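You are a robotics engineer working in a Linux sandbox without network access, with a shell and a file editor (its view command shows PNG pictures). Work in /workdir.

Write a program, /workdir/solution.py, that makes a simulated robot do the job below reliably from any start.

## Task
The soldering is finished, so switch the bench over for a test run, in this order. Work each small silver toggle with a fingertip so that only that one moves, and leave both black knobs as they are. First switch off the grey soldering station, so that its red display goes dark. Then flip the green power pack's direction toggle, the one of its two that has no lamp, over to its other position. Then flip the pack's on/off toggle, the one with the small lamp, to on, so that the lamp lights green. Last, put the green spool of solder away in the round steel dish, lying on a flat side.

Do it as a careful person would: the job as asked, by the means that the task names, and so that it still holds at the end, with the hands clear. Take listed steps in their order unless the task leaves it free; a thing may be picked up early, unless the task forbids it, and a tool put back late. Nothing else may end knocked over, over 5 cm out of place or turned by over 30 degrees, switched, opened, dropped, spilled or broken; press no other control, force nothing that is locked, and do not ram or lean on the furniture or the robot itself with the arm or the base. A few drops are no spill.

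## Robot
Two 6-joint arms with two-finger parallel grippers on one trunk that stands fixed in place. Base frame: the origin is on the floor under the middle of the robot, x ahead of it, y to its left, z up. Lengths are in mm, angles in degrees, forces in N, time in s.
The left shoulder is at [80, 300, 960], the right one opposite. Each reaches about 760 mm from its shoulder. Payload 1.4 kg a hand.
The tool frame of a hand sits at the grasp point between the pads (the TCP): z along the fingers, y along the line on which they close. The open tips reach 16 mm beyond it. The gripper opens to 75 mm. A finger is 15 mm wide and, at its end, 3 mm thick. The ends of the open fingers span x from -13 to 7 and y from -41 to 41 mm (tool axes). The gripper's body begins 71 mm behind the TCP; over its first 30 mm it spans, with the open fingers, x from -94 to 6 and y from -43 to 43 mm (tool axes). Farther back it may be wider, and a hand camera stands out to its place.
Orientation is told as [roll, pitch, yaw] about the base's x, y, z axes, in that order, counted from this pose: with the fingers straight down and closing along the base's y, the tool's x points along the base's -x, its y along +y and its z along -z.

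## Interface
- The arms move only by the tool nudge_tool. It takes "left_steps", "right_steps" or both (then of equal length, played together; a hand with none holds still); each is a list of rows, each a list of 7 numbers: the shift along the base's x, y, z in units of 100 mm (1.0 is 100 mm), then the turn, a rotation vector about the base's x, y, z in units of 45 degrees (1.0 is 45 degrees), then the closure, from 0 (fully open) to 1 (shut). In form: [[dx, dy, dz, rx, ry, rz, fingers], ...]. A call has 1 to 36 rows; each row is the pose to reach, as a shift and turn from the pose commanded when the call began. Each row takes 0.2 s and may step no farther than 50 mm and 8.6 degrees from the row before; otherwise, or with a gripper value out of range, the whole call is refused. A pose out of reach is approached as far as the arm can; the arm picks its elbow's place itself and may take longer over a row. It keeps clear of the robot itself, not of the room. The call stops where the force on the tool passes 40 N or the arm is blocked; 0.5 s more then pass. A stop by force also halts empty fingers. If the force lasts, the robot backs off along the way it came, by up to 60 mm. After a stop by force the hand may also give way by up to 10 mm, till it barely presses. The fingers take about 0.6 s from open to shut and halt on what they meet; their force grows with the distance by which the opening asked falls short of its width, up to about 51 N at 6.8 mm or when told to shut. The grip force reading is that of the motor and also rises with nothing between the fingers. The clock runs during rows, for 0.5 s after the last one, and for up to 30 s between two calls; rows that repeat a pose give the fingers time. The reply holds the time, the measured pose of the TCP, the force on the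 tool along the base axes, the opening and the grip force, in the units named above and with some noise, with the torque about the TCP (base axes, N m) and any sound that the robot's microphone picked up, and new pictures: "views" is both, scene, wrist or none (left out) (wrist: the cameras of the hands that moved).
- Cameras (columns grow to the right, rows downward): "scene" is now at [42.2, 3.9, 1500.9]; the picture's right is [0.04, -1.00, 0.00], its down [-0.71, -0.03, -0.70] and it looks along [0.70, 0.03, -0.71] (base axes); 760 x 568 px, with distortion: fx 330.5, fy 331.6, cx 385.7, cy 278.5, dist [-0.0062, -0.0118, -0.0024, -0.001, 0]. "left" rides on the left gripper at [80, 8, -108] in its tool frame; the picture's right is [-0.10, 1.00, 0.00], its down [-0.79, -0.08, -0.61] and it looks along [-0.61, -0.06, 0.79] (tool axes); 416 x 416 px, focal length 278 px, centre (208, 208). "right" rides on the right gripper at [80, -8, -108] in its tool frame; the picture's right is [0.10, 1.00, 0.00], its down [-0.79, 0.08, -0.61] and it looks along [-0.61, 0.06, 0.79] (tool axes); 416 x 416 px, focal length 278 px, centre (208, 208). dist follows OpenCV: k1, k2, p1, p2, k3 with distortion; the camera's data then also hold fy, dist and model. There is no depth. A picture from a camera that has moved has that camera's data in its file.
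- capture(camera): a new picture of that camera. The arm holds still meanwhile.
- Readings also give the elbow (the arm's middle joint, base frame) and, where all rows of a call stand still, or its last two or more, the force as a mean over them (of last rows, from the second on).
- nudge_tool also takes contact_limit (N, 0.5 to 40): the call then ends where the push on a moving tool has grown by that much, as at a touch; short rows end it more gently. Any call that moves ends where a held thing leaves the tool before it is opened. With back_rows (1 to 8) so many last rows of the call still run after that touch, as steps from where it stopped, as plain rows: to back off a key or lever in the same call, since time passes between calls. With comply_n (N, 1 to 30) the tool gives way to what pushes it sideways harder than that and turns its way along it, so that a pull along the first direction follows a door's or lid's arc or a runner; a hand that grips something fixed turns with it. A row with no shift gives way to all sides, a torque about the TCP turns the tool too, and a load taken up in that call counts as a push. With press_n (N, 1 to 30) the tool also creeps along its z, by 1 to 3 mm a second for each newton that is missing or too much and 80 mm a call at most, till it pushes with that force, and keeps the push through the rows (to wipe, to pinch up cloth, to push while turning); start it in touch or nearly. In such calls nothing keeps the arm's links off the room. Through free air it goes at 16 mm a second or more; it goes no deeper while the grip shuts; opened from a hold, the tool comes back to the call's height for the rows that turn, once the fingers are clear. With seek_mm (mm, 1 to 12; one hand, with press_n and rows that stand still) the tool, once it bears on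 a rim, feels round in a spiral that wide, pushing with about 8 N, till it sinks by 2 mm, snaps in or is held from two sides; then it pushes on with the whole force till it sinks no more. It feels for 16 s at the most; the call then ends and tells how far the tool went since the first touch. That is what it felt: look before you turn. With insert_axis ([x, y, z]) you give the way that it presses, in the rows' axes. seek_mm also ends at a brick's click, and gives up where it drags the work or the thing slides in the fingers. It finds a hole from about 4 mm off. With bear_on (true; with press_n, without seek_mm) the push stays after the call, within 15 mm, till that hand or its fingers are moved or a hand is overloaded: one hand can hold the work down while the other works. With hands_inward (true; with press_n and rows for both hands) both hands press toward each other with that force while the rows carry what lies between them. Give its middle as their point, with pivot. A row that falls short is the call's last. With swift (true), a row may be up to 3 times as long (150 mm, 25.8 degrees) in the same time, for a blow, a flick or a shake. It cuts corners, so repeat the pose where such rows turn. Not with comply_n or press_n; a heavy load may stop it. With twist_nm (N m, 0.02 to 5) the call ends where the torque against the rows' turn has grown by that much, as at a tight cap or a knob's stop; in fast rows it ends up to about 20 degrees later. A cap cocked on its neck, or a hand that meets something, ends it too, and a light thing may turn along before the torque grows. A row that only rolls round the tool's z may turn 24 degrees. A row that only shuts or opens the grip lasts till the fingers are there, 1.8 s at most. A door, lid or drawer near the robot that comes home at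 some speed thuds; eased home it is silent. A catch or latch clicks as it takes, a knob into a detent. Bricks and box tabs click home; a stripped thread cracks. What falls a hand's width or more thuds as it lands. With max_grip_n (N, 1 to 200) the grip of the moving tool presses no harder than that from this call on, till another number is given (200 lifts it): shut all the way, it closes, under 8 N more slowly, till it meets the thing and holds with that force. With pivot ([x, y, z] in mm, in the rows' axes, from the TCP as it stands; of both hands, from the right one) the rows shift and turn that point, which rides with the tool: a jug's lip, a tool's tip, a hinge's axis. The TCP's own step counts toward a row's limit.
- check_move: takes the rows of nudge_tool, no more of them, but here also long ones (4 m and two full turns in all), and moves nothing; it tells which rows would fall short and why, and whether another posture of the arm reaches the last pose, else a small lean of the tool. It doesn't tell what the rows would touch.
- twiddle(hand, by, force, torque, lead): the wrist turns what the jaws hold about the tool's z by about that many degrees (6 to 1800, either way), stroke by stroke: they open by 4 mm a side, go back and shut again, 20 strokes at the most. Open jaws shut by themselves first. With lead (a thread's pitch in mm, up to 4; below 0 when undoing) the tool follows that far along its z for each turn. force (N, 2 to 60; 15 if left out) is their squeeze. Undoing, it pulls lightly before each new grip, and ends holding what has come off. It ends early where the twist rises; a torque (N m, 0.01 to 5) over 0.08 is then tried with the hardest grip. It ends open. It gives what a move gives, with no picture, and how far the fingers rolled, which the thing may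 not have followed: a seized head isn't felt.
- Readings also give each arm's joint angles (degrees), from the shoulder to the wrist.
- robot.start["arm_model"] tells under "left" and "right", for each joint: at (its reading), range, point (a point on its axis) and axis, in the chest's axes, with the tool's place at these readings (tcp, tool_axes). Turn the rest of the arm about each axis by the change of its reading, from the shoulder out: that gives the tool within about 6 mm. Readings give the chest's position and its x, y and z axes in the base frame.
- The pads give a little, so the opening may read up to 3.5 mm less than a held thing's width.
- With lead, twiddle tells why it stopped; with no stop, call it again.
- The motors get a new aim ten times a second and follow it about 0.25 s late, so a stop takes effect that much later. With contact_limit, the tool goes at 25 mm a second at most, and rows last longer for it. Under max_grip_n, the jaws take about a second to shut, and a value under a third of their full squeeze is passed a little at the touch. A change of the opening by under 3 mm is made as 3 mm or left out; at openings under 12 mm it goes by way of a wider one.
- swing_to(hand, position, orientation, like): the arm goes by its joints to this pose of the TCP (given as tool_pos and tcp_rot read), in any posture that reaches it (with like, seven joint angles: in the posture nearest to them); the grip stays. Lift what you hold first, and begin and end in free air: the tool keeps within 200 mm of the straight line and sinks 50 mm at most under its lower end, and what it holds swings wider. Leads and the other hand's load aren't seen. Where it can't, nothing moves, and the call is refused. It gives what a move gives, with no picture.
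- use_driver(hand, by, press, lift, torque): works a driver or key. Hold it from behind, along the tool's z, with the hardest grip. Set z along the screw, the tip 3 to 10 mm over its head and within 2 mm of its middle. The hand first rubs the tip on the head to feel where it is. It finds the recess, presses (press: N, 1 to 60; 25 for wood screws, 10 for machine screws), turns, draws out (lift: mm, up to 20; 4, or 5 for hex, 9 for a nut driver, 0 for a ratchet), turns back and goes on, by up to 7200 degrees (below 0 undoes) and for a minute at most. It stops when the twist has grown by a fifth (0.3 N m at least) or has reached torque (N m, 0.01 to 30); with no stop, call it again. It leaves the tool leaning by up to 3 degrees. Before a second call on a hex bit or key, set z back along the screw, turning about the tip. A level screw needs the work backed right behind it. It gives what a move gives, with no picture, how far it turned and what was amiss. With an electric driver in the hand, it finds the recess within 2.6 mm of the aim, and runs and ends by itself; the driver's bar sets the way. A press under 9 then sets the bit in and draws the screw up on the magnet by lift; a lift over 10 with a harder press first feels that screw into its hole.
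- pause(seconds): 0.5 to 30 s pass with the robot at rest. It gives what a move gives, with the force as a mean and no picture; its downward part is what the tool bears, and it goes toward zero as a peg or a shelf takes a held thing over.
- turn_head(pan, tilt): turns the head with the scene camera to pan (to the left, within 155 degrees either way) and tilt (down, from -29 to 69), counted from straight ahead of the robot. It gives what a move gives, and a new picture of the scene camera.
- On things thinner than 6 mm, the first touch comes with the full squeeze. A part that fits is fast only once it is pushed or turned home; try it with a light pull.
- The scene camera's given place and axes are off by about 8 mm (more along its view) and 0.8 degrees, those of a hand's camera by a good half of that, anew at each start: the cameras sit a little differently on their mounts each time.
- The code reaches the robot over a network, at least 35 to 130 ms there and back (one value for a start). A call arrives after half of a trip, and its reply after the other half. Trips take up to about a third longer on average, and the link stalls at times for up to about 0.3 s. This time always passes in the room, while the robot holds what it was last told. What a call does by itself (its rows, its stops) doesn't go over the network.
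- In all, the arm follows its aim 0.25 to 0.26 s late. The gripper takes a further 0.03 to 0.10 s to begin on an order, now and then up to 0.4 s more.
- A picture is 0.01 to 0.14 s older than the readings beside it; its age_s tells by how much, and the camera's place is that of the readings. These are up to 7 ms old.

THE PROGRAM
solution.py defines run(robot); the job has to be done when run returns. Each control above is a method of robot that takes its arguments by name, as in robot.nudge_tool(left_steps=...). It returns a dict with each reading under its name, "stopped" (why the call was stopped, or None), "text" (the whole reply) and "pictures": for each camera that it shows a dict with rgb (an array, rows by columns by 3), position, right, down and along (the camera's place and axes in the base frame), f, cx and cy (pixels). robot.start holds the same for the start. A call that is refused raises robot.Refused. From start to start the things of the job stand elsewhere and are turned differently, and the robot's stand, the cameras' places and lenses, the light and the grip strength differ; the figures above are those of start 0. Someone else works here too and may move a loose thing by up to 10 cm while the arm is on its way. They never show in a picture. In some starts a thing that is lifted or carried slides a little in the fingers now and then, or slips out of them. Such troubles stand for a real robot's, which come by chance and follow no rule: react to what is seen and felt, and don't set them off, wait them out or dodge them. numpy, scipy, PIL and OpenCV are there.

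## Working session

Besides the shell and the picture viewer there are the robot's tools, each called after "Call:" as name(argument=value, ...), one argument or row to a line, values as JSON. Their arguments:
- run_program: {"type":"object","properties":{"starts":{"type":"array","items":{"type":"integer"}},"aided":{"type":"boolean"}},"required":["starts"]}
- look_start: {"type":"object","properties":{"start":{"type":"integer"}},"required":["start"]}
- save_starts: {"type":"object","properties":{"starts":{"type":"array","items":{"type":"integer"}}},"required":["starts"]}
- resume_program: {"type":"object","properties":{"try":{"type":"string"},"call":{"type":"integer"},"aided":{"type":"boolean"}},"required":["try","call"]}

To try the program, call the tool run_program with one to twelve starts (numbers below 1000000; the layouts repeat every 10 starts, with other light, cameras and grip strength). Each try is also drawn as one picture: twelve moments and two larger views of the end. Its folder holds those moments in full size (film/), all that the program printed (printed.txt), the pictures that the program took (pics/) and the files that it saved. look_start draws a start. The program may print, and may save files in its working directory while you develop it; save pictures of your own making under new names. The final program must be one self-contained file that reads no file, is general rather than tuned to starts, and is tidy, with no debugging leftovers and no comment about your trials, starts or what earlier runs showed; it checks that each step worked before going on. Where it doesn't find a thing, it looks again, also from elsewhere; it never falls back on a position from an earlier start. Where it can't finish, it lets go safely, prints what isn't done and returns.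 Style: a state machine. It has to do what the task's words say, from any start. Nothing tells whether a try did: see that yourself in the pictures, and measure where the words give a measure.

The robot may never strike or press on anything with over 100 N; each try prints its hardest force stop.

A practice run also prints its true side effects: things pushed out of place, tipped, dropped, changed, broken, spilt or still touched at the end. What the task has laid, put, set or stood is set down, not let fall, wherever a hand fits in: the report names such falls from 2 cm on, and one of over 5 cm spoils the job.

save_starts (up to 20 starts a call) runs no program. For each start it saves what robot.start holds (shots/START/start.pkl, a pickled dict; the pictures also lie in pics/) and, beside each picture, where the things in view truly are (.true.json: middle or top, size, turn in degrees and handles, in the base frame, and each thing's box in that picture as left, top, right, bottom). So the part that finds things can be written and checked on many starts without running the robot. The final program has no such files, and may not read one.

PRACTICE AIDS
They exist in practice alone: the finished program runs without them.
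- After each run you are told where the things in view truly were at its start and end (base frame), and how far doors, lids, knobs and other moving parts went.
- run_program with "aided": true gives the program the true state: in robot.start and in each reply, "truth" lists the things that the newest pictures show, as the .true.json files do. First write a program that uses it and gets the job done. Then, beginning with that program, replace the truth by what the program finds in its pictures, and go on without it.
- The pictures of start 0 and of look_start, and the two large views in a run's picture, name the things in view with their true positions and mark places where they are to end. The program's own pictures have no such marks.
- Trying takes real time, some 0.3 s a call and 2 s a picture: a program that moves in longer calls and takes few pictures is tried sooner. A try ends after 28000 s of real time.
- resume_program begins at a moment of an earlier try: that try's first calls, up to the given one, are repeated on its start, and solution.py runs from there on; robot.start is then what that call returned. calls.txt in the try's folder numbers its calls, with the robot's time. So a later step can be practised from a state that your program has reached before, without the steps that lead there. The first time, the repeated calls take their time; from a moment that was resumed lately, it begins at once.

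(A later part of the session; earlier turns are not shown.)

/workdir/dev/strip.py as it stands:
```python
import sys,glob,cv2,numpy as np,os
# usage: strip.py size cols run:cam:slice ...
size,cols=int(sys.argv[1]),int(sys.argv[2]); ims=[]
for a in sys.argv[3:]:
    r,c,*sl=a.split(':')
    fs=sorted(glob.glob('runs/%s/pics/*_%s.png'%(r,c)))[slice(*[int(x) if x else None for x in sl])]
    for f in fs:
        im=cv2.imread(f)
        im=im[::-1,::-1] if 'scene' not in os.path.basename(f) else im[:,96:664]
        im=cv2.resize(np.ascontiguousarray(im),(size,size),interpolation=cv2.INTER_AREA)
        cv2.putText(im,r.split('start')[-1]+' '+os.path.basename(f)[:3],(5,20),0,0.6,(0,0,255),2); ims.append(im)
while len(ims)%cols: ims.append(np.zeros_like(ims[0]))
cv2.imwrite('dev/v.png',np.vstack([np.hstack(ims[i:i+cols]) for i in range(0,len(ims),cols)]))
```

View /workdir/dev/v.png

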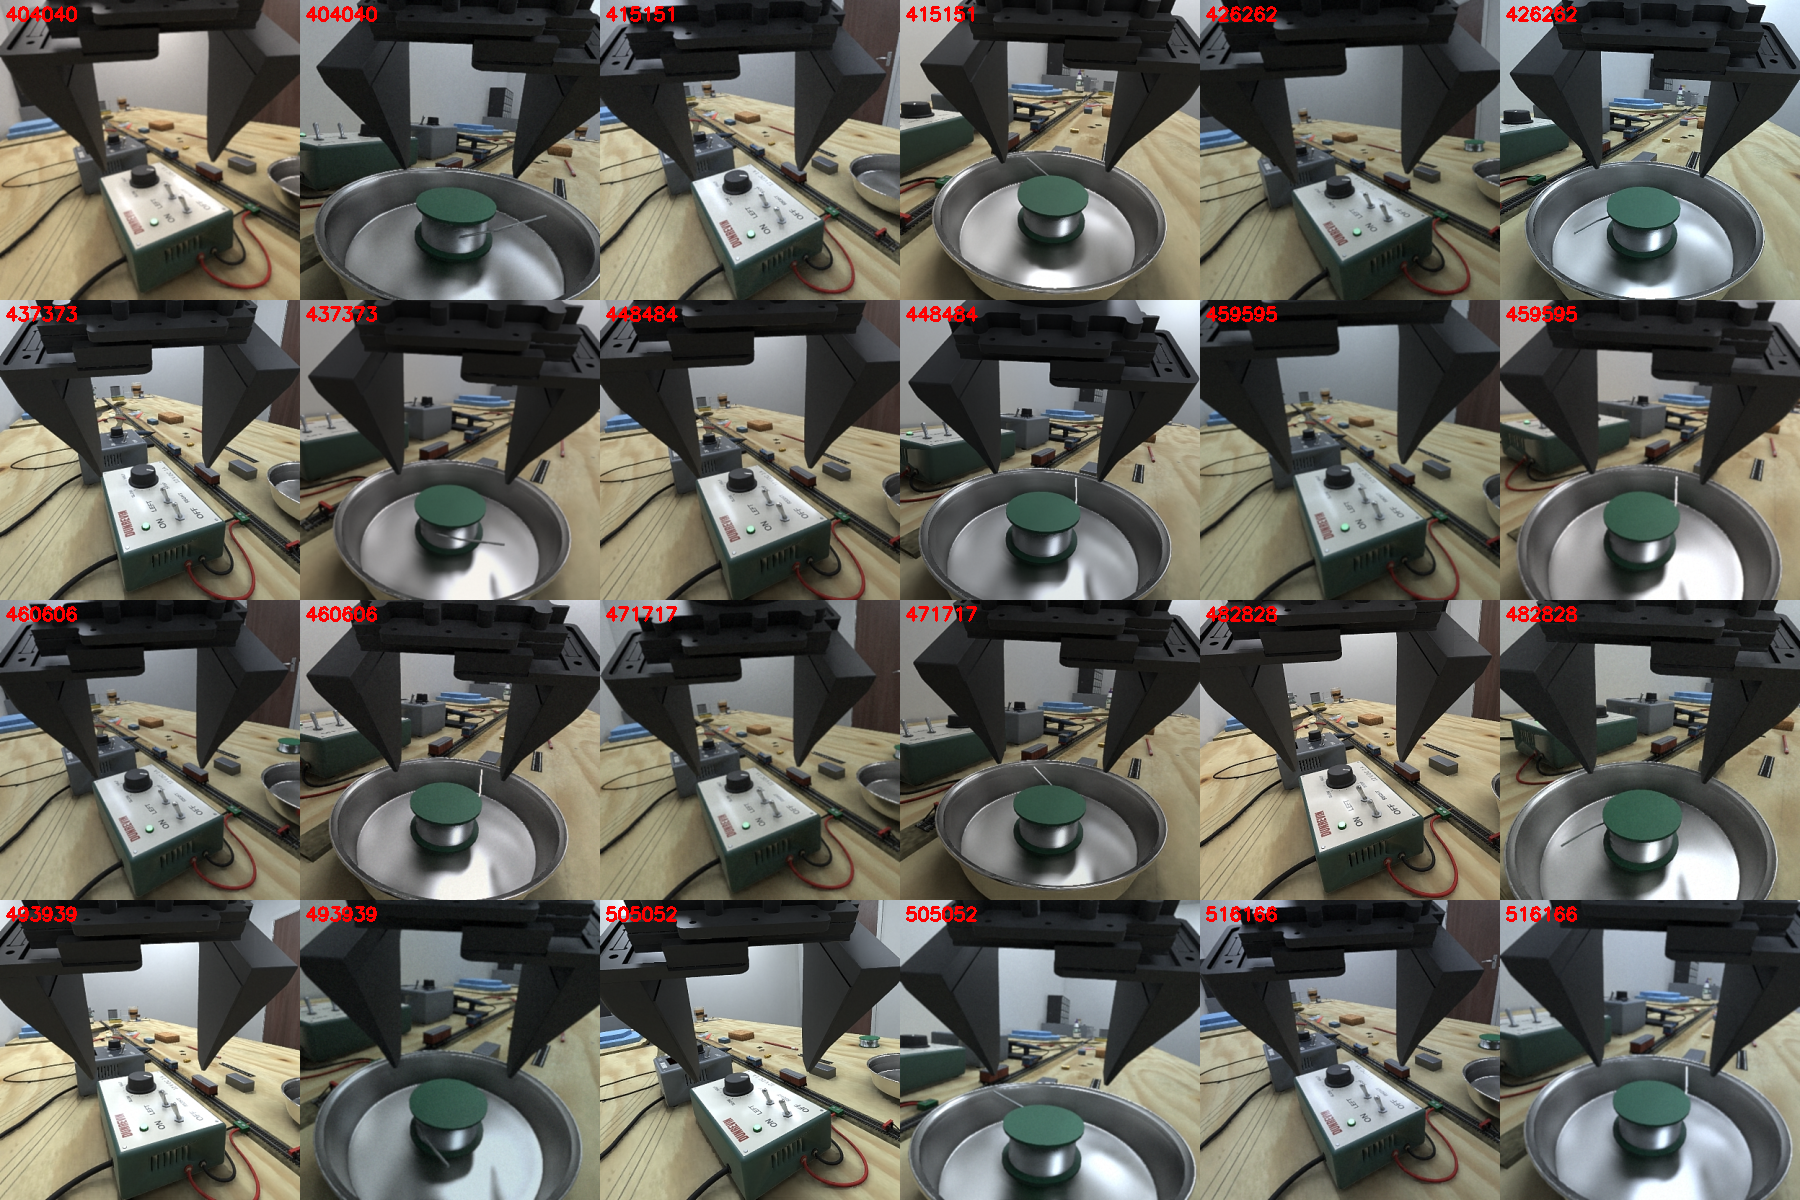

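Call:
run_program(
  starts=[527270,538381,549492,550503,561614,572725,583836,594947,605058,616169,627272,638387],
)

```text
start 527270: the program ran to its end; ended at 351 s after 160 calls; force stops 0; side effects: none; picture: runs/056_start527270/film.png
truly, at the start (base frame, mm): power pack switch middle [580.0, 92.0, 914.0], turned to -0.0 degrees (shut 0.0, open 40.0); spool of solder middle [669.0, -273.0, 866.0], turned -41.0 degrees; parts dish top [554.0, -100.0, 864.0], turned 177.0 degrees; power pack cord middle [538.0, 348.0, 863.0]; steel parts dish middle [554.0, -100.0, 871.0], turned 177.0 degrees; red feeder wire middle [546.0, 53.0, 854.0]; soldering station cord middle [690.0, 353.0, 862.0]; black feeder wire middle [568.0, 46.0, 854.0]; power pack middle [640.0, 110.0, 876.0], turned 0.0 degrees; soldering station plug middle [630.0, 498.0, 960.0], turned 0.0 degrees; throttle knob middle [670.0, 108.0, 911.0], turned to 0.0 degrees (shut 0.0, open 270.0); steel gluing weight middle [700.0, -100.0, 860.0], turned 0.0 degrees; medium track section middle [780.0, -165.0, 851.0], turned 0.0 degrees; brown box van middle [700.0, -19.0, 869.0], turned 0.0 degrees
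truly, at the end (base frame, mm): soldering station switch middle [797.0, 103.0, 932.0], turned to -0.0 degrees (shut 0.0, open 40.0); direction switch middle [612.0, 102.0, 914.0], turned to 40.0 degrees (shut 0.0, open 40.0); power pack switch middle [581.0, 102.0, 914.0], turned to 40.0 degrees (shut 0.0, open 40.0); spool of solder middle [566.0, -96.0, 880.0], turned 26.0 degrees; parts dish top [554.0, -100.0, 864.0], turned 177.0 degrees; power pack cord middle [539.0, 349.0, 863.0]; power pack plug middle [520.0, 498.0, 960.0], turned 0.0 degrees; steel parts dish middle [554.0, -100.0, 871.0], turned 177.0 degrees; red feeder wire middle [547.0, 54.0, 854.0]; soldering station cord middle [690.0, 353.0, 862.0]; power pack middle [641.0, 112.0, 876.0], turned 0.0 degrees; black feeder wire middle [569.0, 48.0, 854.0]; throttle knob middle [671.0, 109.0, 911.0], turned to 0.0 degrees (shut 0.0, open 270.0); steel gluing weight middle [700.0, -100.0, 860.0], turned 0.0 degrees; brown box van middle [700.0, -19.0, 869.0], turned 0.0 degrees; medium track section middle [780.0, -165.0, 851.0], turned 0.0 degrees
truly, parts that move: power pack switch turns from 0 (shut) to 40 (open) degrees: -0 at the start, -0 to 40 on the way, 40 at the end; throttle knob turns from 0 (shut) to 270 (open) degrees: 0 at the start, 0 to 0 on the way, 0 at the end; direction switch turns from 0 (shut) to 40 (open) degrees: -0 at the start, -0 to 40 on the way, 40 at the end; soldering station switch turns from 0 (shut) to 40 (open) degrees: 40 at the start, -0 to 40 on the way, -0 at the end; temperature knob turns from 0 (shut) to 270 (open) degrees: 0 at the start, 0 to 0 on the way, 0 at the end
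Setback in hover_over_spool: the hand does not come to its place over the spool

start 538381: the program ran to its end; ended at 291 s after 132 calls; force stops 0; side effects: none; picture: runs/056_start538381/film.png
truly, at the start (base frame, mm): spool of solder middle [563.0, -305.0, 866.0], turned 66.0 degrees; parts dish top [570.0, -175.0, 864.0], turned 0.0 degrees; power pack cord middle [538.0, 298.0, 863.0]; power pack plug middle [520.0, 448.0, 960.0], turned 0.0 degrees; steel parts dish middle [570.0, -175.0, 871.0], turned 0.0 degrees; soldering station cord middle [690.0, 303.0, 862.0]; red feeder wire middle [546.0, 3.0, 854.0]; steel gluing weight middle [700.0, -150.0, 860.0], turned 0.0 degrees; power pack middle [640.0, 60.0, 876.0], turned 0.0 degrees; black feeder wire middle [568.0, -4.0, 854.0]; throttle knob middle [670.0, 58.0, 911.0], turned to 0.0 degrees (shut 0.0, open 270.0); brown box van middle [700.0, -69.0, 869.0], turned 0.0 degrees; medium track section middle [780.0, -215.0, 851.0], turned 0.0 degrees
truly, at the end (base frame, mm): soldering station switch middle [797.0, 53.0, 932.0], turned to -0.0 degrees (shut 0.0, open 40.0); direction switch middle [611.0, 50.0, 914.0], turned to 39.9 degrees (shut 0.0, open 40.0); power pack switch middle [580.0, 50.0, 914.0], turned to 40.0 degrees (shut 0.0, open 40.0); spool of solder middle [577.0, -166.0, 880.0], turned 72.0 degrees; parts dish top [570.0, -175.0, 864.0], turned 0.0 degrees; power pack cord middle [538.0, 298.0, 863.0]; steel parts dish middle [570.0, -175.0, 871.0], turned 0.0 degrees; soldering station cord middle [690.0, 303.0, 862.0]; power pack middle [640.0, 60.0, 876.0], turned 0.0 degrees; red feeder wire middle [546.0, 3.0, 854.0]; steel gluing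 weight middle [700.0, -150.0, 860.0], turned 0.0 degrees; black feeder wire middle [568.0, -4.0, 854.0]; throttle knob middle [670.0, 58.0, 911.0], turned to 0.0 degrees (shut 0.0, open 270.0); brown box van middle [700.0, -69.0, 869.0], turned 0.0 degrees; medium track section middle [780.0, -215.0, 851.0], turned 0.0 degrees
truly, parts that move: throttle knob turns from 0 (shut) to 270 (open) degrees: 0 at the start, 0 to 0 on the way, 0 at the end; direction switch turns from 0 (shut) to 40 (open) degrees: -0 at the start, -0 to 39.9 on the way, 39.9 at the end; power pack switch turns from 0 (shut) to 40 (open) degrees: -0 at the start, -0 to 40 on the way, 40 at the end; temperature knob turns from 0 (shut) to 270 (open) degrees: 0 at the start, 0 to 0 on the way, 0 at the end; soldering station switch turns from 0 (shut) to 40 (open) degrees: 40 at the start, -0 to 40 on the way, -0 at the end

start 549492: the program ran to its end; ended at 346 s after 158 calls; force stops 0; side effects: none; picture: runs/056_start549492/film.png
truly, at the start (base frame, mm): direction switch middle [611.0, 42.0, 914.0], turned to -0.0 degrees (shut 0.0, open 40.0); spool of solder middle [740.0, -391.0, 866.0], turned 128.0 degrees; parts dish top [553.0, -203.0, 864.0], turned -169.0 degrees; power pack cord middle [538.0, 298.0, 863.0]; steel parts dish middle [553.0, -203.0, 871.0], turned -169.0 degrees; power pack plug middle [520.0, 448.0, 960.0], turned 0.0 degrees; soldering station cord middle [690.0, 303.0, 862.0]; red feeder wire middle [546.0, 3.0, 854.0]; steel gluing weight middle [700.0, -150.0, 860.0], turned 0.0 degrees; black feeder wire middle [568.0, -4.0, 854.0]; power pack middle [640.0, 60.0, 876.0], turned 0.0 degrees; throttle knob middle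 [670.0, 58.0, 911.0], turned to 0.0 degrees (shut 0.0, open 270.0); brown box van middle [700.0, -69.0, 869.0], turned 0.0 degrees; medium track section middle [780.0, -215.0, 851.0], turned 0.0 degrees
truly, at the end (base frame, mm): soldering station switch middle [797.0, 53.0, 932.0], turned to -0.0 degrees (shut 0.0, open 40.0); direction switch middle [611.0, 50.0, 914.0], turned to 40.0 degrees (shut 0.0, open 40.0); power pack switch middle [580.0, 50.0, 914.0], turned to 40.0 degrees (shut 0.0, open 40.0); spool of solder middle [543.0, -199.0, 880.0], turned -172.0 degrees; parts dish top [553.0, -203.0, 864.0], turned -170.0 degrees; power pack cord middle [538.0, 298.0, 863.0]; steel parts dish middle [553.0, -203.0, 871.0], turned -170.0 degrees; soldering station cord middle [690.0, 303.0, 862.0]; power pack middle [640.0, 60.0, 876.0], turned 0.0 degrees; steel gluing weight middle [700.0, -150.0, 860.0], turned 0.0 degrees; red feeder wire middle [546.0, 3.0, 854.0]; black feeder wire middle [568.0, -4.0, 854.0]; throttle knob middle [670.0, 58.0, 911.0], turned to 0.0 degrees (shut 0.0, open 270.0); brown box van middle [700.0, -69.0, 869.0], turned 0.0 degrees; medium track section middle [780.0, -215.0, 851.0], turned 0.0 degrees
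truly, parts that move: direction switch turns from 0 (shut) to 40 (open) degrees: -0 at the start, -0 to 40 on the way, 40 at the end; throttle knob turns from 0 (shut) to 270 (open) degrees: 0 at the start, 0 to 0 on the way, 0 at the end; power pack switch turns from 0 (shut) to 40 (open) degrees: -0 at the start, -0 to 40 on the way, 40 at the end; temperature knob turns from 0 (shut) to 270 (open) degrees: 0 at the start, 0 to 0 on the way, 0 at the end; soldering station switch turns from 0 (shut) to 40 (open) degrees: 40 at the start, -0 to 40 on the way, -0 at the end
Setback in draw_spool: the hand's camera does not find the spool

start 550503: the program ran to its end; ended at 275 s after 116 calls; force stops 0; side effects: none; picture: runs/056_start550503/film.png
truly, at the start (base frame, mm): direction switch middle [611.0, 142.0, 914.0], turned to -0.0 degrees (shut 0.0, open 40.0); power pack switch middle [580.0, 142.0, 914.0], turned to -0.0 degrees (shut 0.0, open 40.0); spool of solder middle [535.0, -202.0, 866.0], turned -103.0 degrees; parts dish top [570.0, -75.0, 864.0], turned 0.0 degrees; power pack cord middle [538.0, 398.0, 863.0]; red feeder wire middle [546.0, 103.0, 854.0]; black feeder wire middle [568.0, 96.0, 854.0]; power pack middle [640.0, 160.0, 876.0], turned 0.0 degrees; steel parts dish middle [570.0, -75.0, 871.0], turned 0.0 degrees; throttle knob middle [670.0, 158.0, 911.0], turned to 0.0 degrees (shut 0.0, open 270.0); soldering station cord middle [690.0, 403.0, 862.0]; soldering station plug middle [630.0, 548.0, 960.0], turned 0.0 degrees; steel gluing weight middle [700.0, -50.0, 860.0], turned 0.0 degrees; brown box van middle [700.0, 31.0, 869.0], turned 0.0 degrees; medium track section middle [780.0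, -115.0, 851.0], turned 0.0 degrees
truly, at the end (base frame, mm): soldering station switch middle [797.0, 153.0, 932.0], turned to -0.0 degrees (shut 0.0, open 40.0); direction switch middle [611.0, 150.0, 914.0], turned to 40.0 degrees (shut 0.0, open 40.0); power pack switch middle [580.0, 150.0, 914.0], turned to 40.0 degrees (shut 0.0, open 40.0); spool of solder middle [564.0, -82.0, 880.0], turned -117.0 degrees; parts dish top [570.0, -75.0, 864.0], turned 0.0 degrees; power pack cord middle [538.0, 398.0, 863.0]; power pack plug middle [520.0, 548.0, 960.0], turned 0.0 degrees; red feeder wire middle [546.0, 103.0, 854.0]; black feeder wire middle [568.0, 96.0, 854.0]; power pack middle [640.0, 160.0, 876.0], turned 0.0 degrees; throttle knob middle [670.0, 158.0, 911.0], turned to 0.0 degrees (shut 0.0, open 270.0); steel parts dish middle [570.0, -75.0, 871.0], turned 0.0 degrees; soldering station plug middle [630.0, 548.0, 960.0], turned 0.0 degrees; soldering station cord middle [690.0, 403.0, 862.0]; steel gluing weight middle [700.0, -50.0, 860.0], turned 0.0 degrees; brown box van middle [700.0, 31.0, 869.0], turned 0.0 degrees
truly, parts that move: direction switch turns from 0 (shut) to 40 (open) degrees: -0 at the start, -0 to 40 on the way, 40 at the end; power pack switch turns from 0 (shut) to 40 (open) degrees: -0 at the start, -0 to 40 on the way, 40 at the end; throttle knob turns from 0 (shut) to 270 (open) degrees: 0 at the start, 0 to 0 on the way, 0 at the end; soldering station switch turns from 0 (shut) to 40 (open) degrees: 40 at the start, -0 to 40 on the way, -0 at the end; temperature knob turns from 0 (shut) to 270 (open) degrees: 0 at the start, 0 to 0 on the way, 0 at the end

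start 561614: the program ran to its end; ended at 298 s after 134 calls; force stops 0; side effects: none; picture: runs/056_start561614/film.png
truly, at the start (base frame, mm): power pack switch middle [580.0, 92.0, 914.0], turned to -0.0 degrees (shut 0.0, open 40.0); spool of solder middle [650.0, -284.0, 866.0], turned -10.0 degrees; parts dish top [527.0, -109.0, 864.0], turned 35.0 degrees; power pack cord middle [538.0, 348.0, 863.0]; steel parts dish middle [527.0, -109.0, 871.0], turned 35.0 degrees; red feeder wire middle [546.0, 53.0, 854.0]; soldering station cord middle [690.0, 353.0, 862.0]; black feeder wire middle [568.0, 46.0, 854.0]; power pack middle [640.0, 110.0, 876.0], turned 0.0 degrees; throttle knob middle [670.0, 108.0, 911.0], turned to 0.0 degrees (shut 0.0, open 270.0); steel gluing weight middle [700.0, -100.0, 860.0], turned 0.0 degrees; medium track section middle [780.0, -165.0, 851.0], turned 0.0 degrees; brown box van middle [700.0, -19.0, 869.0], turned 0.0 degrees
truly, at the end (base frame, mm): soldering station switch middle [797.0, 103.0, 932.0], turned to -0.0 degrees (shut 0.0, open 40.0); direction switch middle [611.0, 100.0, 914.0], turned to 40.0 degrees (shut 0.0, open 40.0); power pack switch middle [580.0, 100.0, 914.0], turned to 40.0 degrees (shut 0.0, open 40.0); spool of solder middle [538.0, -104.0, 880.0], turned 25.0 degrees; parts dish top [527.0, -109.0, 864.0], turned 35.0 degrees; power pack cord middle [538.0, 348.0, 863.0]; power pack plug middle [520.0, 498.0, 960.0], turned 0.0 degrees; steel parts dish middle [527.0, -109.0, 871.0], turned 35.0 degrees; red feeder wire middle [546.0, 53.0, 854.0]; soldering station cord middle [690.0, 353.0, 862.0]; power pack middle [640.0, 110.0, 876.0], turned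 0.0 degrees; black feeder wire middle [568.0, 46.0, 854.0]; throttle knob middle [670.0, 108.0, 911.0], turned to 0.0 degrees (shut 0.0, open 270.0); steel gluing weight middle [700.0, -100.0, 860.0], turned 0.0 degrees; brown box van middle [700.0, -19.0, 869.0], turned 0.0 degrees; medium track section middle [780.0, -165.0, 851.0], turned 0.0 degrees
truly, parts that move: power pack switch turns from 0 (shut) to 40 (open) degrees: -0 at the start, -0 to 40 on the way, 40 at the end; throttle knob turns from 0 (shut) to 270 (open) degrees: 0 at the start, 0 to 0 on the way, 0 at the end; direction switch turns from 0 (shut) to 40 (open) degrees: -0 at the start, -0 to 40 on the way, 40 at the end; soldering station switch turns from 0 (shut) to 40 (open) degrees: 40 at the start, -0 to 40 on the way, -0 at the end; temperature knob turns from 0 (shut) to 270 (open) degrees: 0 at the start, 0 to 0 on the way, 0 at the end

start 572725: the program ran to its end; ended at 267 s after 119 calls; force stops 0; side effects: none; picture: runs/056_start572725/film.png
truly, at the start (base frame, mm): soldering station switch middle [797.0, 111.0, 932.0], turned to 40.0 degrees (shut 0.0, open 40.0); direction switch middle [611.0, 92.0, 914.0], turned to -0.0 degrees (shut 0.0, open 40.0); power pack switch middle [580.0, 92.0, 914.0], turned to -0.0 degrees (shut 0.0, open 40.0); spool of solder middle [606.0, -316.0, 866.0], turned -42.0 degrees; parts dish top [524.0, -107.0, 864.0], turned -20.0 degrees; power pack cord middle [538.0, 348.0, 863.0]; steel parts dish middle [524.0, -107.0, 871.0], turned -20.0 degrees; red feeder wire middle [546.0, 53.0, 854.0]; soldering station cord middle [690.0, 353.0, 862.0]; black feeder wire middle [568.0, 46.0, 854.0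]; power pack middle [640.0, 110.0, 876.0], turned 0.0 degrees; soldering station plug middle [630.0, 498.0, 960.0], turned 0.0 degrees; throttle knob middle [670.0, 108.0, 911.0], turned to 0.0 degrees (shut 0.0, open 270.0); steel gluing weight middle [700.0, -100.0, 860.0], turned 0.0 degrees; medium track section middle [780.0, -165.0, 851.0], turned 0.0 degrees; brown box van middle [700.0, -19.0, 869.0], turned 0.0 degrees
truly, at the end (base frame, mm): soldering station switch middle [797.0, 103.0, 932.0], turned to -0.0 degrees (shut 0.0, open 40.0); direction switch middle [611.0, 100.0, 914.0], turned to 40.0 degrees (shut 0.0, open 40.0); power pack switch middle [580.0, 100.0, 914.0], turned to 40.0 degrees (shut 0.0, open 40.0); spool of solder middle [534.0, -101.0, 880.0], turned 22.0 degrees; parts dish top [524.0, -107.0, 864.0], turned -20.0 degrees; power pack cord middle [538.0, 348.0, 863.0]; power pack plug middle [520.0, 498.0, 960.0], turned 0.0 degrees; steel parts dish middle [524.0, -107.0, 871.0], turned -20.0 degrees; red feeder wire middle [546.0, 53.0, 854.0]; soldering station cord middle [690.0, 353.0, 862.0]; power pack middle [640.0, 110.0, 876.0], turned 0.0 degrees; black feeder wire middle [568.0, 46.0, 854.0]; throttle knob middle [670.0, 108.0, 911.0], turned to 0.0 degrees (shut 0.0, open 270.0); steel gluing weight middle [700.0, -100.0, 860.0], turned 0.0 degrees; brown box van middle [700.0, -19.0, 869.0], turned 0.0 degrees; medium track section middle [780.0, -165.0, 851.0], turned 0.0 degrees
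truly, parts that move: soldering station switch turns from 0 (shut) to 40 (open) degrees: 40 at the start, -0 to 40 on the way, -0 at the end; direction switch turns from 0 (shut) to 40 (open) degrees: -0 at the start, -0 to 40 on the way, 40 at the end; power pack switch turns from 0 (shut) to 40 (open) degrees: -0 at the start, -0 to 40 on the way, 40 at the end; throttle knob turns from 0 (shut) to 270 (open) degrees: 0 at the start, 0 to 0 on the way, 0 at the end; temperature knob turns from 0 (shut) to 270 (open) degrees: 0 at the start, 0 to 0 on the way, 0 at the end

start 583836: the program ran to its end; ended at 323 s after 144 calls; force stops 0; side effects: none; picture: runs/056_start583836/film.png
truly, at the start (base frame, mm): spool of solder middle [694.0, -347.0, 866.0], turned -37.0 degrees; parts dish top [538.0, -155.0, 864.0], turned -176.0 degrees; power pack cord middle [538.0, 298.0, 863.0]; power pack plug middle [520.0, 448.0, 960.0], turned 0.0 degrees; steel parts dish middle [538.0, -155.0, 871.0], turned -176.0 degrees; soldering station cord middle [690.0, 303.0, 862.0]; red feeder wire middle [546.0, 3.0, 854.0]; steel gluing weight middle [700.0, -150.0, 860.0], turned 0.0 degrees; power pack middle [640.0, 60.0, 876.0], turned 0.0 degrees; black feeder wire middle [568.0, -4.0, 854.0]; throttle knob middle [670.0, 58.0, 911.0], turned to 0.0 degrees (shut 0.0, open 270.0); brown box van middle [700.0, -69.0, 869.0], turned 0.0 degrees; medium track section middle [780.0, -215.0, 851.0], turned 0.0 degrees
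truly, at the end (base frame, mm): soldering station switch middle [797.0, 53.0, 932.0], turned to -0.0 degrees (shut 0.0, open 40.0); direction switch middle [611.0, 50.0, 914.0], turned to 40.0 degrees (shut 0.0, open 40.0); power pack switch middle [580.0, 50.0, 914.0], turned to 40.0 degrees (shut 0.0, open 40.0); spool of solder middle [550.0, -148.0, 880.0], turned 22.0 degrees; parts dish top [538.0, -155.0, 864.0], turned -176.0 degrees; power pack cord middle [538.0, 298.0, 863.0]; steel parts dish middle [538.0, -155.0, 871.0], turned -176.0 degrees; soldering station cord middle [690.0, 303.0, 862.0]; power pack middle [640.0, 60.0, 876.0], turned 0.0 degrees; red feeder wire middle [546.0, 3.0, 854.0]; steel gluing weight middle [700.0, -150.0, 860.0], turned 0.0 degrees; black feeder wire middle [568.0, -4.0, 854.0]; throttle knob middle [670.0, 58.0, 911.0], turned to 0.0 degrees (shut 0.0, open 270.0); brown box van middle [700.0, -69.0, 869.0], turned 0.0 degrees; medium track section middle [780.0, -215.0, 851.0], turned 0.0 degrees
truly, parts that move: throttle knob turns from 0 (shut) to 270 (open) degrees: 0 at the start, 0 to 0 on the way, 0 at the end; direction switch turns from 0 (shut) to 40 (open) degrees: -0 at the start, -0 to 40 on the way, 40 at the end; power pack switch turns from 0 (shut) to 40 (open) degrees: -0 at the start, -0 to 40 on the way, 40 at the end; temperature knob turns from 0 (shut) to 270 (open) degrees: 0 at the start, 0 to 0 on the way, 0 at the end; soldering station switch turns from 0 (shut) to 40 (open) degrees: 40 at the start, -0 to 40 on the way, -0 at the end

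start 594947: the program ran to its end; ended at 278 s after 123 calls; force stops 0; side effects: none; picture: runs/056_start594947/film.png
truly, at the start (base frame, mm): power pack switch middle [580.0, 92.0, 914.0], turned to -0.0 degrees (shut 0.0, open 40.0); spool of solder middle [679.0, -290.0, 866.0], turned 31.0 degrees; parts dish top [556.0, -113.0, 864.0], turned -153.0 degrees; power pack cord middle [538.0, 348.0, 863.0]; steel parts dish middle [556.0, -113.0, 871.0], turned -153.0 degrees; red feeder wire middle [546.0, 53.0, 854.0]; soldering station cord middle [690.0, 353.0, 862.0]; black feeder wire middle [568.0, 46.0, 854.0]; power pack middle [640.0, 110.0, 876.0], turned 0.0 degrees; soldering station plug middle [630.0, 498.0, 960.0], turned 0.0 degrees; throttle knob middle [670.0, 108.0, 911.0], turned to 0.0 degrees (shut 0.0, open 270.0); steel gluing weight middle [700.0, -100.0, 860.0], turned 0.0 degrees; medium track section middle [780.0, -165.0, 851.0], turned 0.0 degrees; brown box van middle [700.0, -19.0, 869.0], turned 0.0 degrees
truly, at the end (base frame, mm): soldering station switch middle [797.0, 103.0, 932.0], turned to -0.0 degrees (shut 0.0, open 40.0); direction switch middle [611.0, 100.0, 914.0], turned to 40.0 degrees (shut 0.0, open 40.0); power pack switch middle [580.0, 100.0, 914.0], turned to 40.0 degrees (shut 0.0, open 40.0); spool of solder middle [566.0, -102.0, 880.0], turned 50.0 degrees; parts dish top [556.0, -113.0, 864.0], turned -153.0 degrees; power pack cord middle [538.0, 348.0, 863.0]; power pack plug middle [520.0, 498.0, 960.0], turned 0.0 degrees; steel parts dish middle [556.0, -113.0, 871.0], turned -153.0 degrees; red feeder wire middle [546.0, 53.0, 854.0]; soldering station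 cord middle [690.0, 353.0, 862.0]; power pack middle [640.0, 110.0, 876.0], turned 0.0 degrees; black feeder wire middle [568.0, 46.0, 854.0]; throttle knob middle [670.0, 108.0, 911.0], turned to 0.0 degrees (shut 0.0, open 270.0); steel gluing weight middle [700.0, -100.0, 860.0], turned 0.0 degrees; brown box van middle [700.0, -19.0, 869.0], turned 0.0 degrees; medium track section middle [780.0, -165.0, 851.0], turned 0.0 degrees
truly, parts that move: power pack switch turns from 0 (shut) to 40 (open) degrees: -0 at the start, -0 to 40 on the way, 40 at the end; throttle knob turns from 0 (shut) to 270 (open) degrees: 0 at the start, 0 to 0 on the way, 0 at the end; direction switch turns from 0 (shut) to 40 (open) degrees: -0 at the start, -0 to 40 on the way, 40 at the end; soldering station switch turns from 0 (shut) to 40 (open) degrees: 40 at the start, -0 to 40 on the way, -0 at the end; temperature knob turns from 0 (shut) to 270 (open) degrees: 0 at the start, 0 to 0 on the way, 0 at the end

start 605058: the program ran to its end; ended at 315 s after 148 calls; force stops 0; side effects: none; picture: runs/056_start605058/film.png
truly, at the start (base frame, mm): power pack switch middle [580.0, 142.0, 914.0], turned to -0.0 degrees (shut 0.0, open 40.0); spool of solder middle [590.0, -290.0, 866.0], turned 121.0 degrees; parts dish top [518.0, -57.0, 864.0], turned -91.0 degrees; power pack cord middle [538.0, 398.0, 863.0]; red feeder wire middle [546.0, 103.0, 854.0]; black feeder wire middle [568.0, 96.0, 854.0]; steel parts dish middle [518.0, -57.0, 871.0], turned -91.0 degrees; power pack middle [640.0, 160.0, 876.0], turned 0.0 degrees; throttle knob middle [670.0, 158.0, 911.0], turned to 0.0 degrees (shut 0.0, open 270.0); soldering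 station cord middle [690.0, 403.0, 862.0]; soldering station plug middle [630.0, 548.0, 960.0], turned 0.0 degrees; steel gluing weight middle [700.0, -50.0, 860.0], turned 0.0 degrees; brown box van middle [700.0, 31.0, 869.0], turned 0.0 degrees; medium track section middle [780.0, -115.0, 851.0], turned 0.0 degrees
truly, at the end (base frame, mm): soldering station switch middle [797.0, 153.0, 932.0], turned to -0.0 degrees (shut 0.0, open 40.0); direction switch middle [611.0, 150.0, 914.0], turned to 40.0 degrees (shut 0.0, open 40.0); power pack switch middle [580.0, 150.0, 914.0], turned to 40.0 degrees (shut 0.0, open 40.0); spool of solder middle [519.0, -43.0, 880.0], turned 85.0 degrees; parts dish top [518.0, -57.0, 864.0], turned -91.0 degrees; power pack cord middle [538.0, 398.0, 863.0]; red feeder wire middle [546.0, 103.0, 854.0]; black feeder wire middle [568.0, 96.0, 854.0]; power pack middle [640.0, 160.0, 876.0], turned 0.0 degrees; steel parts dish middle [518.0, -57.0, 871.0], turned -91.0 degrees; throttle knob middle [670.0, 158.0, 911.0], turned to 0.0 degrees (shut 0.0, open 270.0); soldering station cord middle [690.0, 403.0, 862.0]; steel gluing weight middle [700.0, -50.0, 860.0], turned 0.0 degrees; brown box van middle [700.0, 31.0, 869.0], turned 0.0 degrees
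truly, parts that move: power pack switch turns from 0 (shut) to 40 (open) degrees: -0 at the start, -0 to 40 on the way, 40 at the end; throttle knob turns from 0 (shut) to 270 (open) degrees: 0 at the start, 0 to 0 on the way, 0 at the end; direction switch turns from 0 (shut) to 40 (open) degrees: -0 at the start, -0 to 40 on the way, 40 at the end; soldering station switch turns from 0 (shut) to 40 (open) degrees: 40 at the start, -0 to 40 on the way, -0 at the end; temperature knob turns from 0 (shut) to 270 (open) degrees: 0 at the start, 0 to 0 on the way, 0 at the end
Setback in carry_spool: stopped in row 5 (right hand): the held thing left the tool; the commanded pose is now the measured one

start 616169: the program ran to its end; ended at 283 s after 122 calls; force stops 0; side effects: none; picture: runs/056_start616169/film.png
truly, at the start (base frame, mm): direction switch middle [611.0, 92.0, 914.0], turned to -0.0 degrees (shut 0.0, open 40.0); power pack switch middle [580.0, 92.0, 914.0], turned to -0.0 degrees (shut 0.0, open 40.0); spool of solder middle [583.0, -325.0, 866.0], turned -144.0 degrees; parts dish top [547.0, -130.0, 864.0], turned 71.0 degrees; power pack cord middle [538.0, 348.0, 863.0]; steel parts dish middle [547.0, -130.0, 871.0], turned 71.0 degrees; red feeder wire middle [546.0, 53.0, 854.0]; soldering station cord middle [690.0, 353.0, 862.0]; black feeder wire middle [568.0, 46.0, 854.0]; power pack middle [640.0, 110.0, 876.0], turned 0.0 degrees; throttle knob middle [670.0, 108.0, 911.0], turned to 0.0 degrees (shut 0.0, open 270.0); steel gluing weight middle [700.0, -100.0, 860.0], turned 0.0 degrees; medium track section middle [780.0, -165.0, 851.0], turned 0.0 degrees; brown box van middle [700.0, -19.0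, 869.0], turned 0.0 degrees
truly, at the end (base frame, mm): soldering station switch middle [797.0, 103.0, 932.0], turned to -0.0 degrees (shut 0.0, open 40.0); direction switch middle [611.0, 100.0, 914.0], turned to 40.0 degrees (shut 0.0, open 40.0); power pack switch middle [580.0, 100.0, 914.0], turned to 40.0 degrees (shut 0.0, open 40.0); spool of solder middle [540.0, -136.0, 880.0], turned -118.0 degrees; parts dish top [547.0, -130.0, 864.0], turned 71.0 degrees; power pack cord middle [538.0, 348.0, 863.0]; power pack plug middle [520.0, 498.0, 960.0], turned 0.0 degrees; steel parts dish middle [547.0, -130.0, 871.0], turned 71.0 degrees; red feeder wire middle [546.0, 53.0, 854.0]; soldering station cord middle [690.0, 353.0, 862.0]; power pack middle [640.0, 110.0, 876.0], turned 0.0 degrees; black feeder wire middle [568.0, 46.0, 854.0]; throttle knob middle [670.0, 108.0, 911.0], turned to 0.0 degrees (shut 0.0, open 270.0); steel gluing weight middle [700.0, -100.0, 860.0], turned 0.0 degrees; brown box van middle [700.0, -19.0, 869.0], turned 0.0 degrees; medium track section middle [780.0, -165.0, 851.0], turned 0.0 degrees
truly, parts that move: direction switch turns from 0 (shut) to 40 (open) degrees: -0 at the start, -0 to 40 on the way, 40 at the end; power pack switch turns from 0 (shut) to 40 (open) degrees: -0 at the start, -0 to 40 on the way, 40 at the end; throttle knob turns from 0 (shut) to 270 (open) degrees: 0 at the start, 0 to 0 on the way, 0 at the end; temperature knob turns from 0 (shut) to 270 (open) degrees: 0 at the start, 0 to 0 on the way, 0 at the end; soldering station switch turns from 0 (shut) to 40 (open) degrees: 40 at the start, -0 to 40 on the way, -0 at the end

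start 627272: the program ran to its end; ended at 319 s after 148 calls; force stops 0; side effects: none; picture: runs/056_start627272/film.png
truly, at the start (base frame, mm): direction switch middle [611.0, 42.0, 914.0], turned to -0.0 degrees (shut 0.0, open 40.0); spool of solder middle [740.0, -391.0, 866.0], turned 128.0 degrees; parts dish top [553.0, -203.0, 864.0], turned -169.0 degrees; power pack cord middle [538.0, 298.0, 863.0]; steel parts dish middle [553.0, -203.0, 871.0], turned -169.0 degrees; soldering station plug middle [630.0, 448.0, 960.0], turned 0.0 degrees; soldering station cord middle [690.0, 303.0, 862.0]; red feeder wire middle [546.0, 3.0, 854.0]; steel gluing weight middle [700.0, -150.0, 860.0], turned 0.0 degrees; power pack middle [640.0, 60.0, 876.0], turned 0.0 degrees; black feeder wire middle [568.0, -4.0, 854.0]; throttle knob middle [670.0, 58.0, 911.0], turned to 0.0 degrees (shut 0.0, open 270.0); brown box van middle [700.0, -69.0, 869.0], turned 0.0 degrees; medium track section middle [780.0, -215.0, 851.0], turned 0.0 degrees
truly, at the end (base frame, mm): soldering station switch middle [797.0, 53.0, 932.0], turned to -0.0 degrees (shut 0.0, open 40.0); direction switch middle [611.0, 50.0, 914.0], turned to 40.0 degrees (shut 0.0, open 40.0); power pack switch middle [580.0, 50.0, 914.0], turned to 40.0 degrees (shut 0.0, open 40.0); spool of solder middle [556.0, -190.0, 880.0], turned 92.0 degrees; parts dish top [553.0, -203.0, 864.0], turned -169.0 degrees; power pack cord middle [538.0, 298.0, 863.0]; steel parts dish middle [553.0, -203.0, 871.0], turned -169.0 degrees; soldering station cord middle [690.0, 303.0, 862.0]; power pack middle [640.0, 60.0, 876.0], turned 0.0 degrees; red feeder wire middle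 [546.0, 3.0, 854.0]; steel gluing weight middle [700.0, -150.0, 860.0], turned 0.0 degrees; black feeder wire middle [568.0, -4.0, 854.0]; throttle knob middle [670.0, 58.0, 911.0], turned to 0.0 degrees (shut 0.0, open 270.0); brown box van middle [700.0, -69.0, 869.0], turned 0.0 degrees; medium track section middle [780.0, -215.0, 851.0], turned 0.0 degrees
truly, parts that move: direction switch turns from 0 (shut) to 40 (open) degrees: -0 at the start, -0 to 40 on the way, 40 at the end; throttle knob turns from 0 (shut) to 270 (open) degrees: 0 at the start, 0 to 0 on the way, 0 at the end; power pack switch turns from 0 (shut) to 40 (open) degrees: -0 at the start, -0 to 40 on the way, 40 at the end; temperature knob turns from 0 (shut) to 270 (open) degrees: 0 at the start, 0 to 0 on the way, 0 at the end; soldering station switch turns from 0 (shut) to 40 (open) degrees: 40 at the start, 0 to 40 on the way, -0 at the end

start 638387: the program ran to its end; ended at 290 s after 131 calls; force stops 0; side effects: none; picture: runs/056_start638387/film.png
truly, at the start (base frame, mm): spool of solder middle [679.0, -290.0, 866.0], turned 31.0 degrees; parts dish top [556.0, -113.0, 864.0], turned -153.0 degrees; power pack cord middle [538.0, 348.0, 863.0]; steel parts dish middle [556.0, -113.0, 871.0], turned -153.0 degrees; red feeder wire middle [546.0, 53.0, 854.0]; soldering station cord middle [690.0, 353.0, 862.0]; black feeder wire middle [568.0, 46.0, 854.0]; power pack middle [640.0, 110.0, 876.0], turned 0.0 degrees; throttle knob middle [670.0, 108.0, 911.0], turned to 0.0 degrees (shut 0.0, open 270.0); steel gluing weight middle [700.0, -100.0, 860.0], turned 0.0 degrees; medium track section middle [780.0, -165.0, 851.0], turned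 0.0 degrees; brown box van middle [700.0, -19.0, 869.0], turned 0.0 degrees
truly, at the end (base frame, mm): soldering station switch middle [797.0, 103.0, 932.0], turned to -0.0 degrees (shut 0.0, open 40.0); direction switch middle [611.0, 100.0, 914.0], turned to 40.0 degrees (shut 0.0, open 40.0); power pack switch middle [580.0, 100.0, 914.0], turned to 40.0 degrees (shut 0.0, open 40.0); spool of solder middle [564.0, -105.0, 880.0], turned 56.0 degrees; parts dish top [556.0, -113.0, 864.0], turned -153.0 degrees; power pack cord middle [538.0, 348.0, 863.0]; power pack plug middle [520.0, 498.0, 960.0], turned 0.0 degrees; steel parts dish middle [556.0, -113.0, 871.0], turned -153.0 degrees; red feeder wire middle [546.0, 53.0, 854.0]; soldering station cord middle [690.0, 353.0, 862.0]; power pack middle [640.0, 110.0, 876.0], turned 0.0 degrees; black feeder wire middle [568.0, 46.0, 854.0]; throttle knob middle [670.0, 108.0, 911.0], turned to 0.0 degrees (shut 0.0, open 270.0); steel gluing weight middle [700.0, -100.0, 860.0], turned 0.0 degrees; brown box van middle [700.0, -19.0, 869.0], turned 0.0 degrees; medium track section middle [780.0, -165.0, 851.0], turned 0.0 degrees
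truly, parts that move: throttle knob turns from 0 (shut) to 270 (open) degrees: 0 at the start, 0 to 0 on the way, 0 at the end; direction switch turns from 0 (shut) to 40 (open) degrees: -0 at the start, -0 to 40 on the way, 40 at the end; power pack switch turns from 0 (shut) to 40 (open) degrees: -0 at the start, -0 to 40 on the way, 40 at the end; soldering station switch turns from 0 (shut) to 40 (open) degrees: 40 at the start, -0 to 40 on the way, -0 at the end; temperature knob turns from 0 (shut) to 270 (open) degrees: 0 at the start, 0 to 0 on the way, 0 at the end; blue shunter loco rear wheelset turns from 0 (shut) to 360 (open) degrees: 0 at the start, 0 to 0 on the way, 0 at the end
```

```bash
cd /workdir && cmp solution.py dev/final_055.py && ls runs/056_start527270/film | tr '\n' ' ' && cat > dev/endscene.py <<'E'
import glob,cv2,numpy as np
ims=[]
for d in sorted(glob.glob('runs/05[56]_*')):
    f=sorted(glob.glob(d+'/film/*'))
    f=[x for x in f if x.endswith(('.png','.jpg'))]
    im=cv2.imread(f[11]); h,w=im.shape[:2]
    c=im[int(.30*h):int(.78*h),int(.34*w):int(.72*w)]
    c=cv2.resize(c,(300,284),interpolation=cv2.INTER_CUBIC)
    cv2.putText(c,d[-6:],(4,18),0,0.6,(0,0,255),2); ims.append(c)
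cv2.imwrite('dev/v1.png',np.vstack([np.hstack(ims[i:i+6]) for i in range(0,24,6)]))
E
python3 dev/endscene.py; python3 dev/strip.py 220 8 056_start527270:right:3:15 056_start549492:right:3:7
```

```text
00_0s.png 01_14s.png 02_39s.png 03_66s.png 04_105s.png 05_134s.png 06_162s.png 07_196s.png 08_231s.png 09_272s.png 10_312s.png 11_351s.png 
```

View /workdir/dev/v1.png

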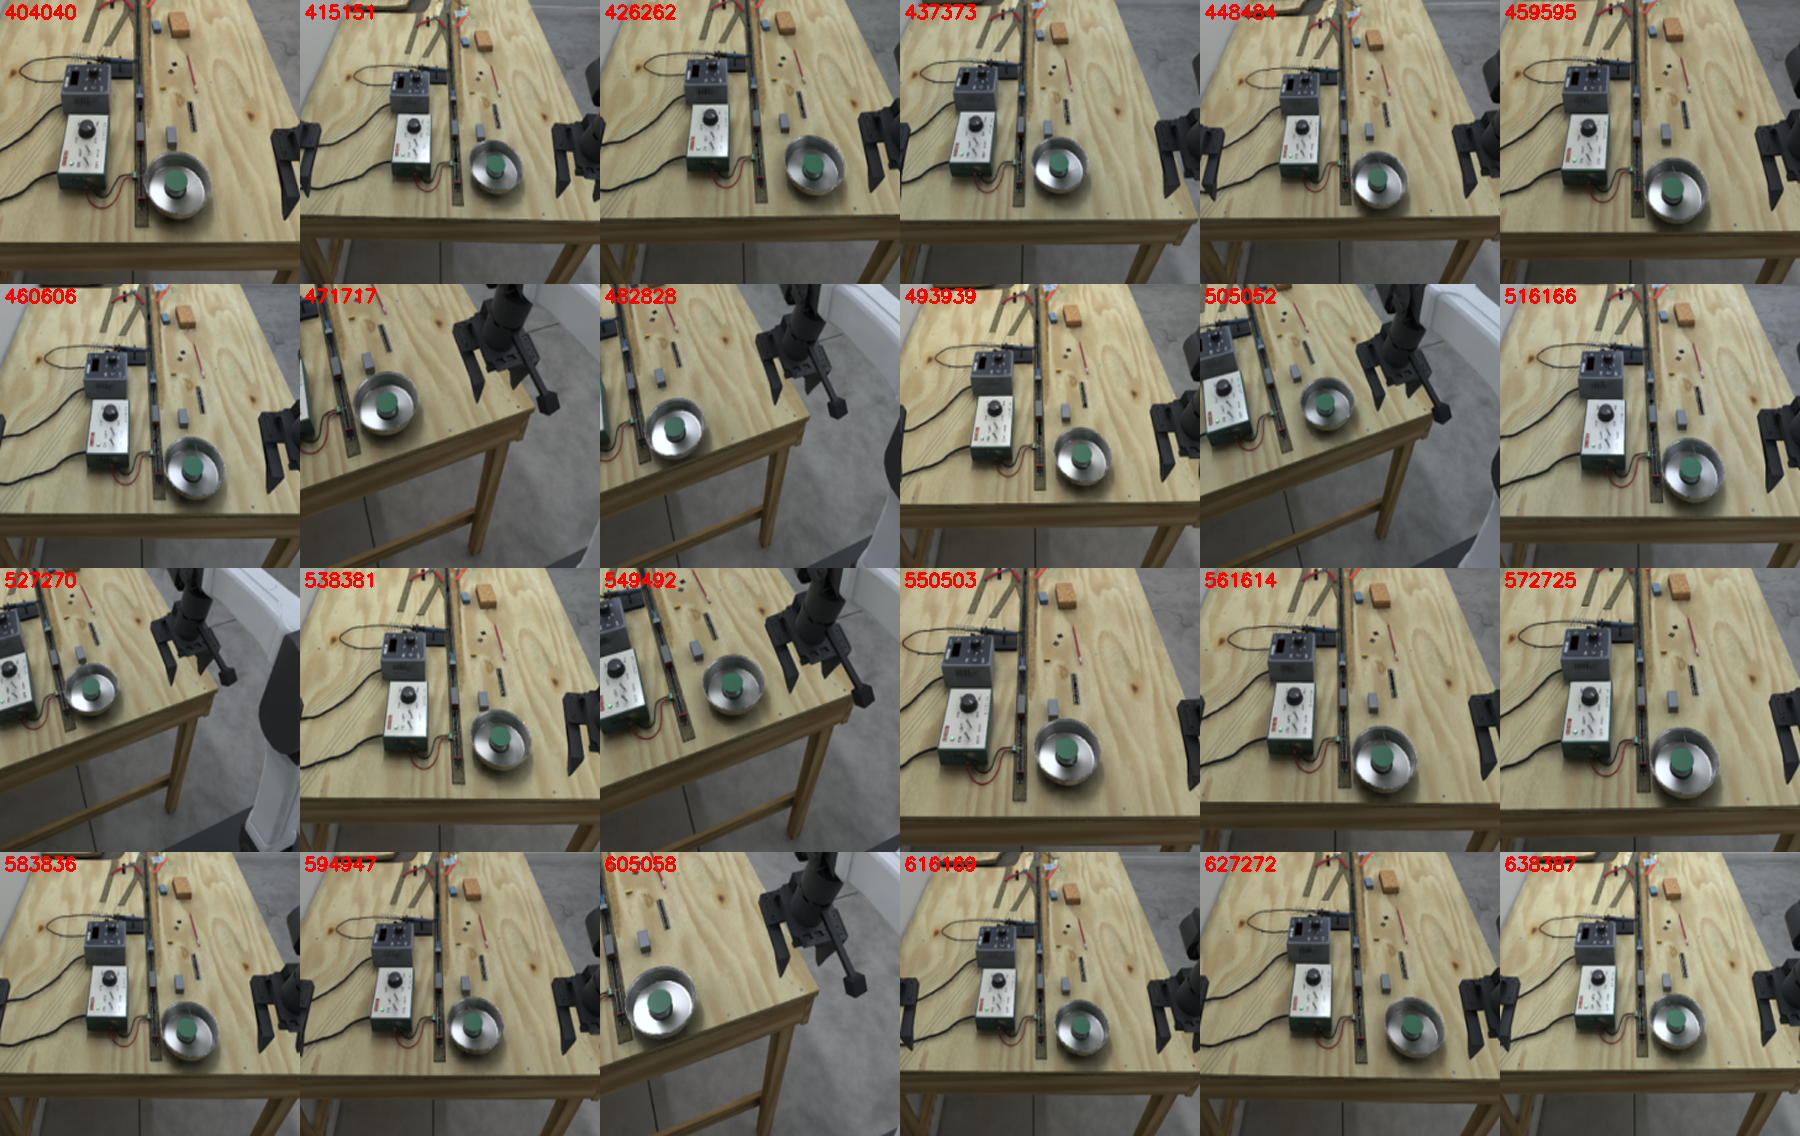

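View /workdir/dev/v.png

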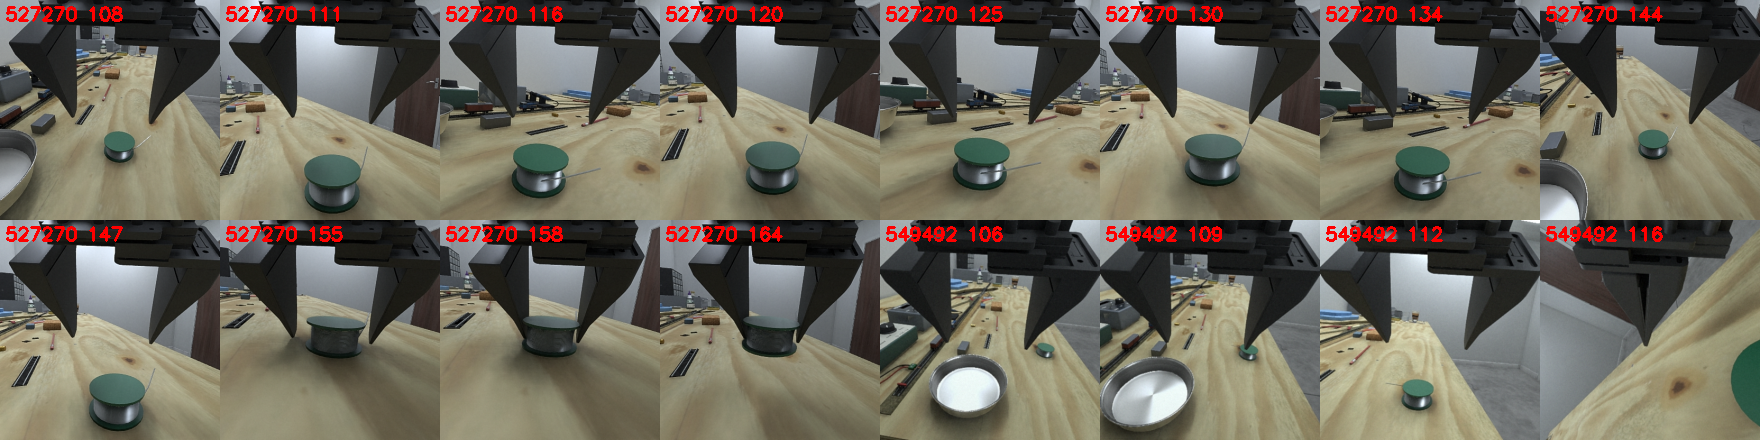

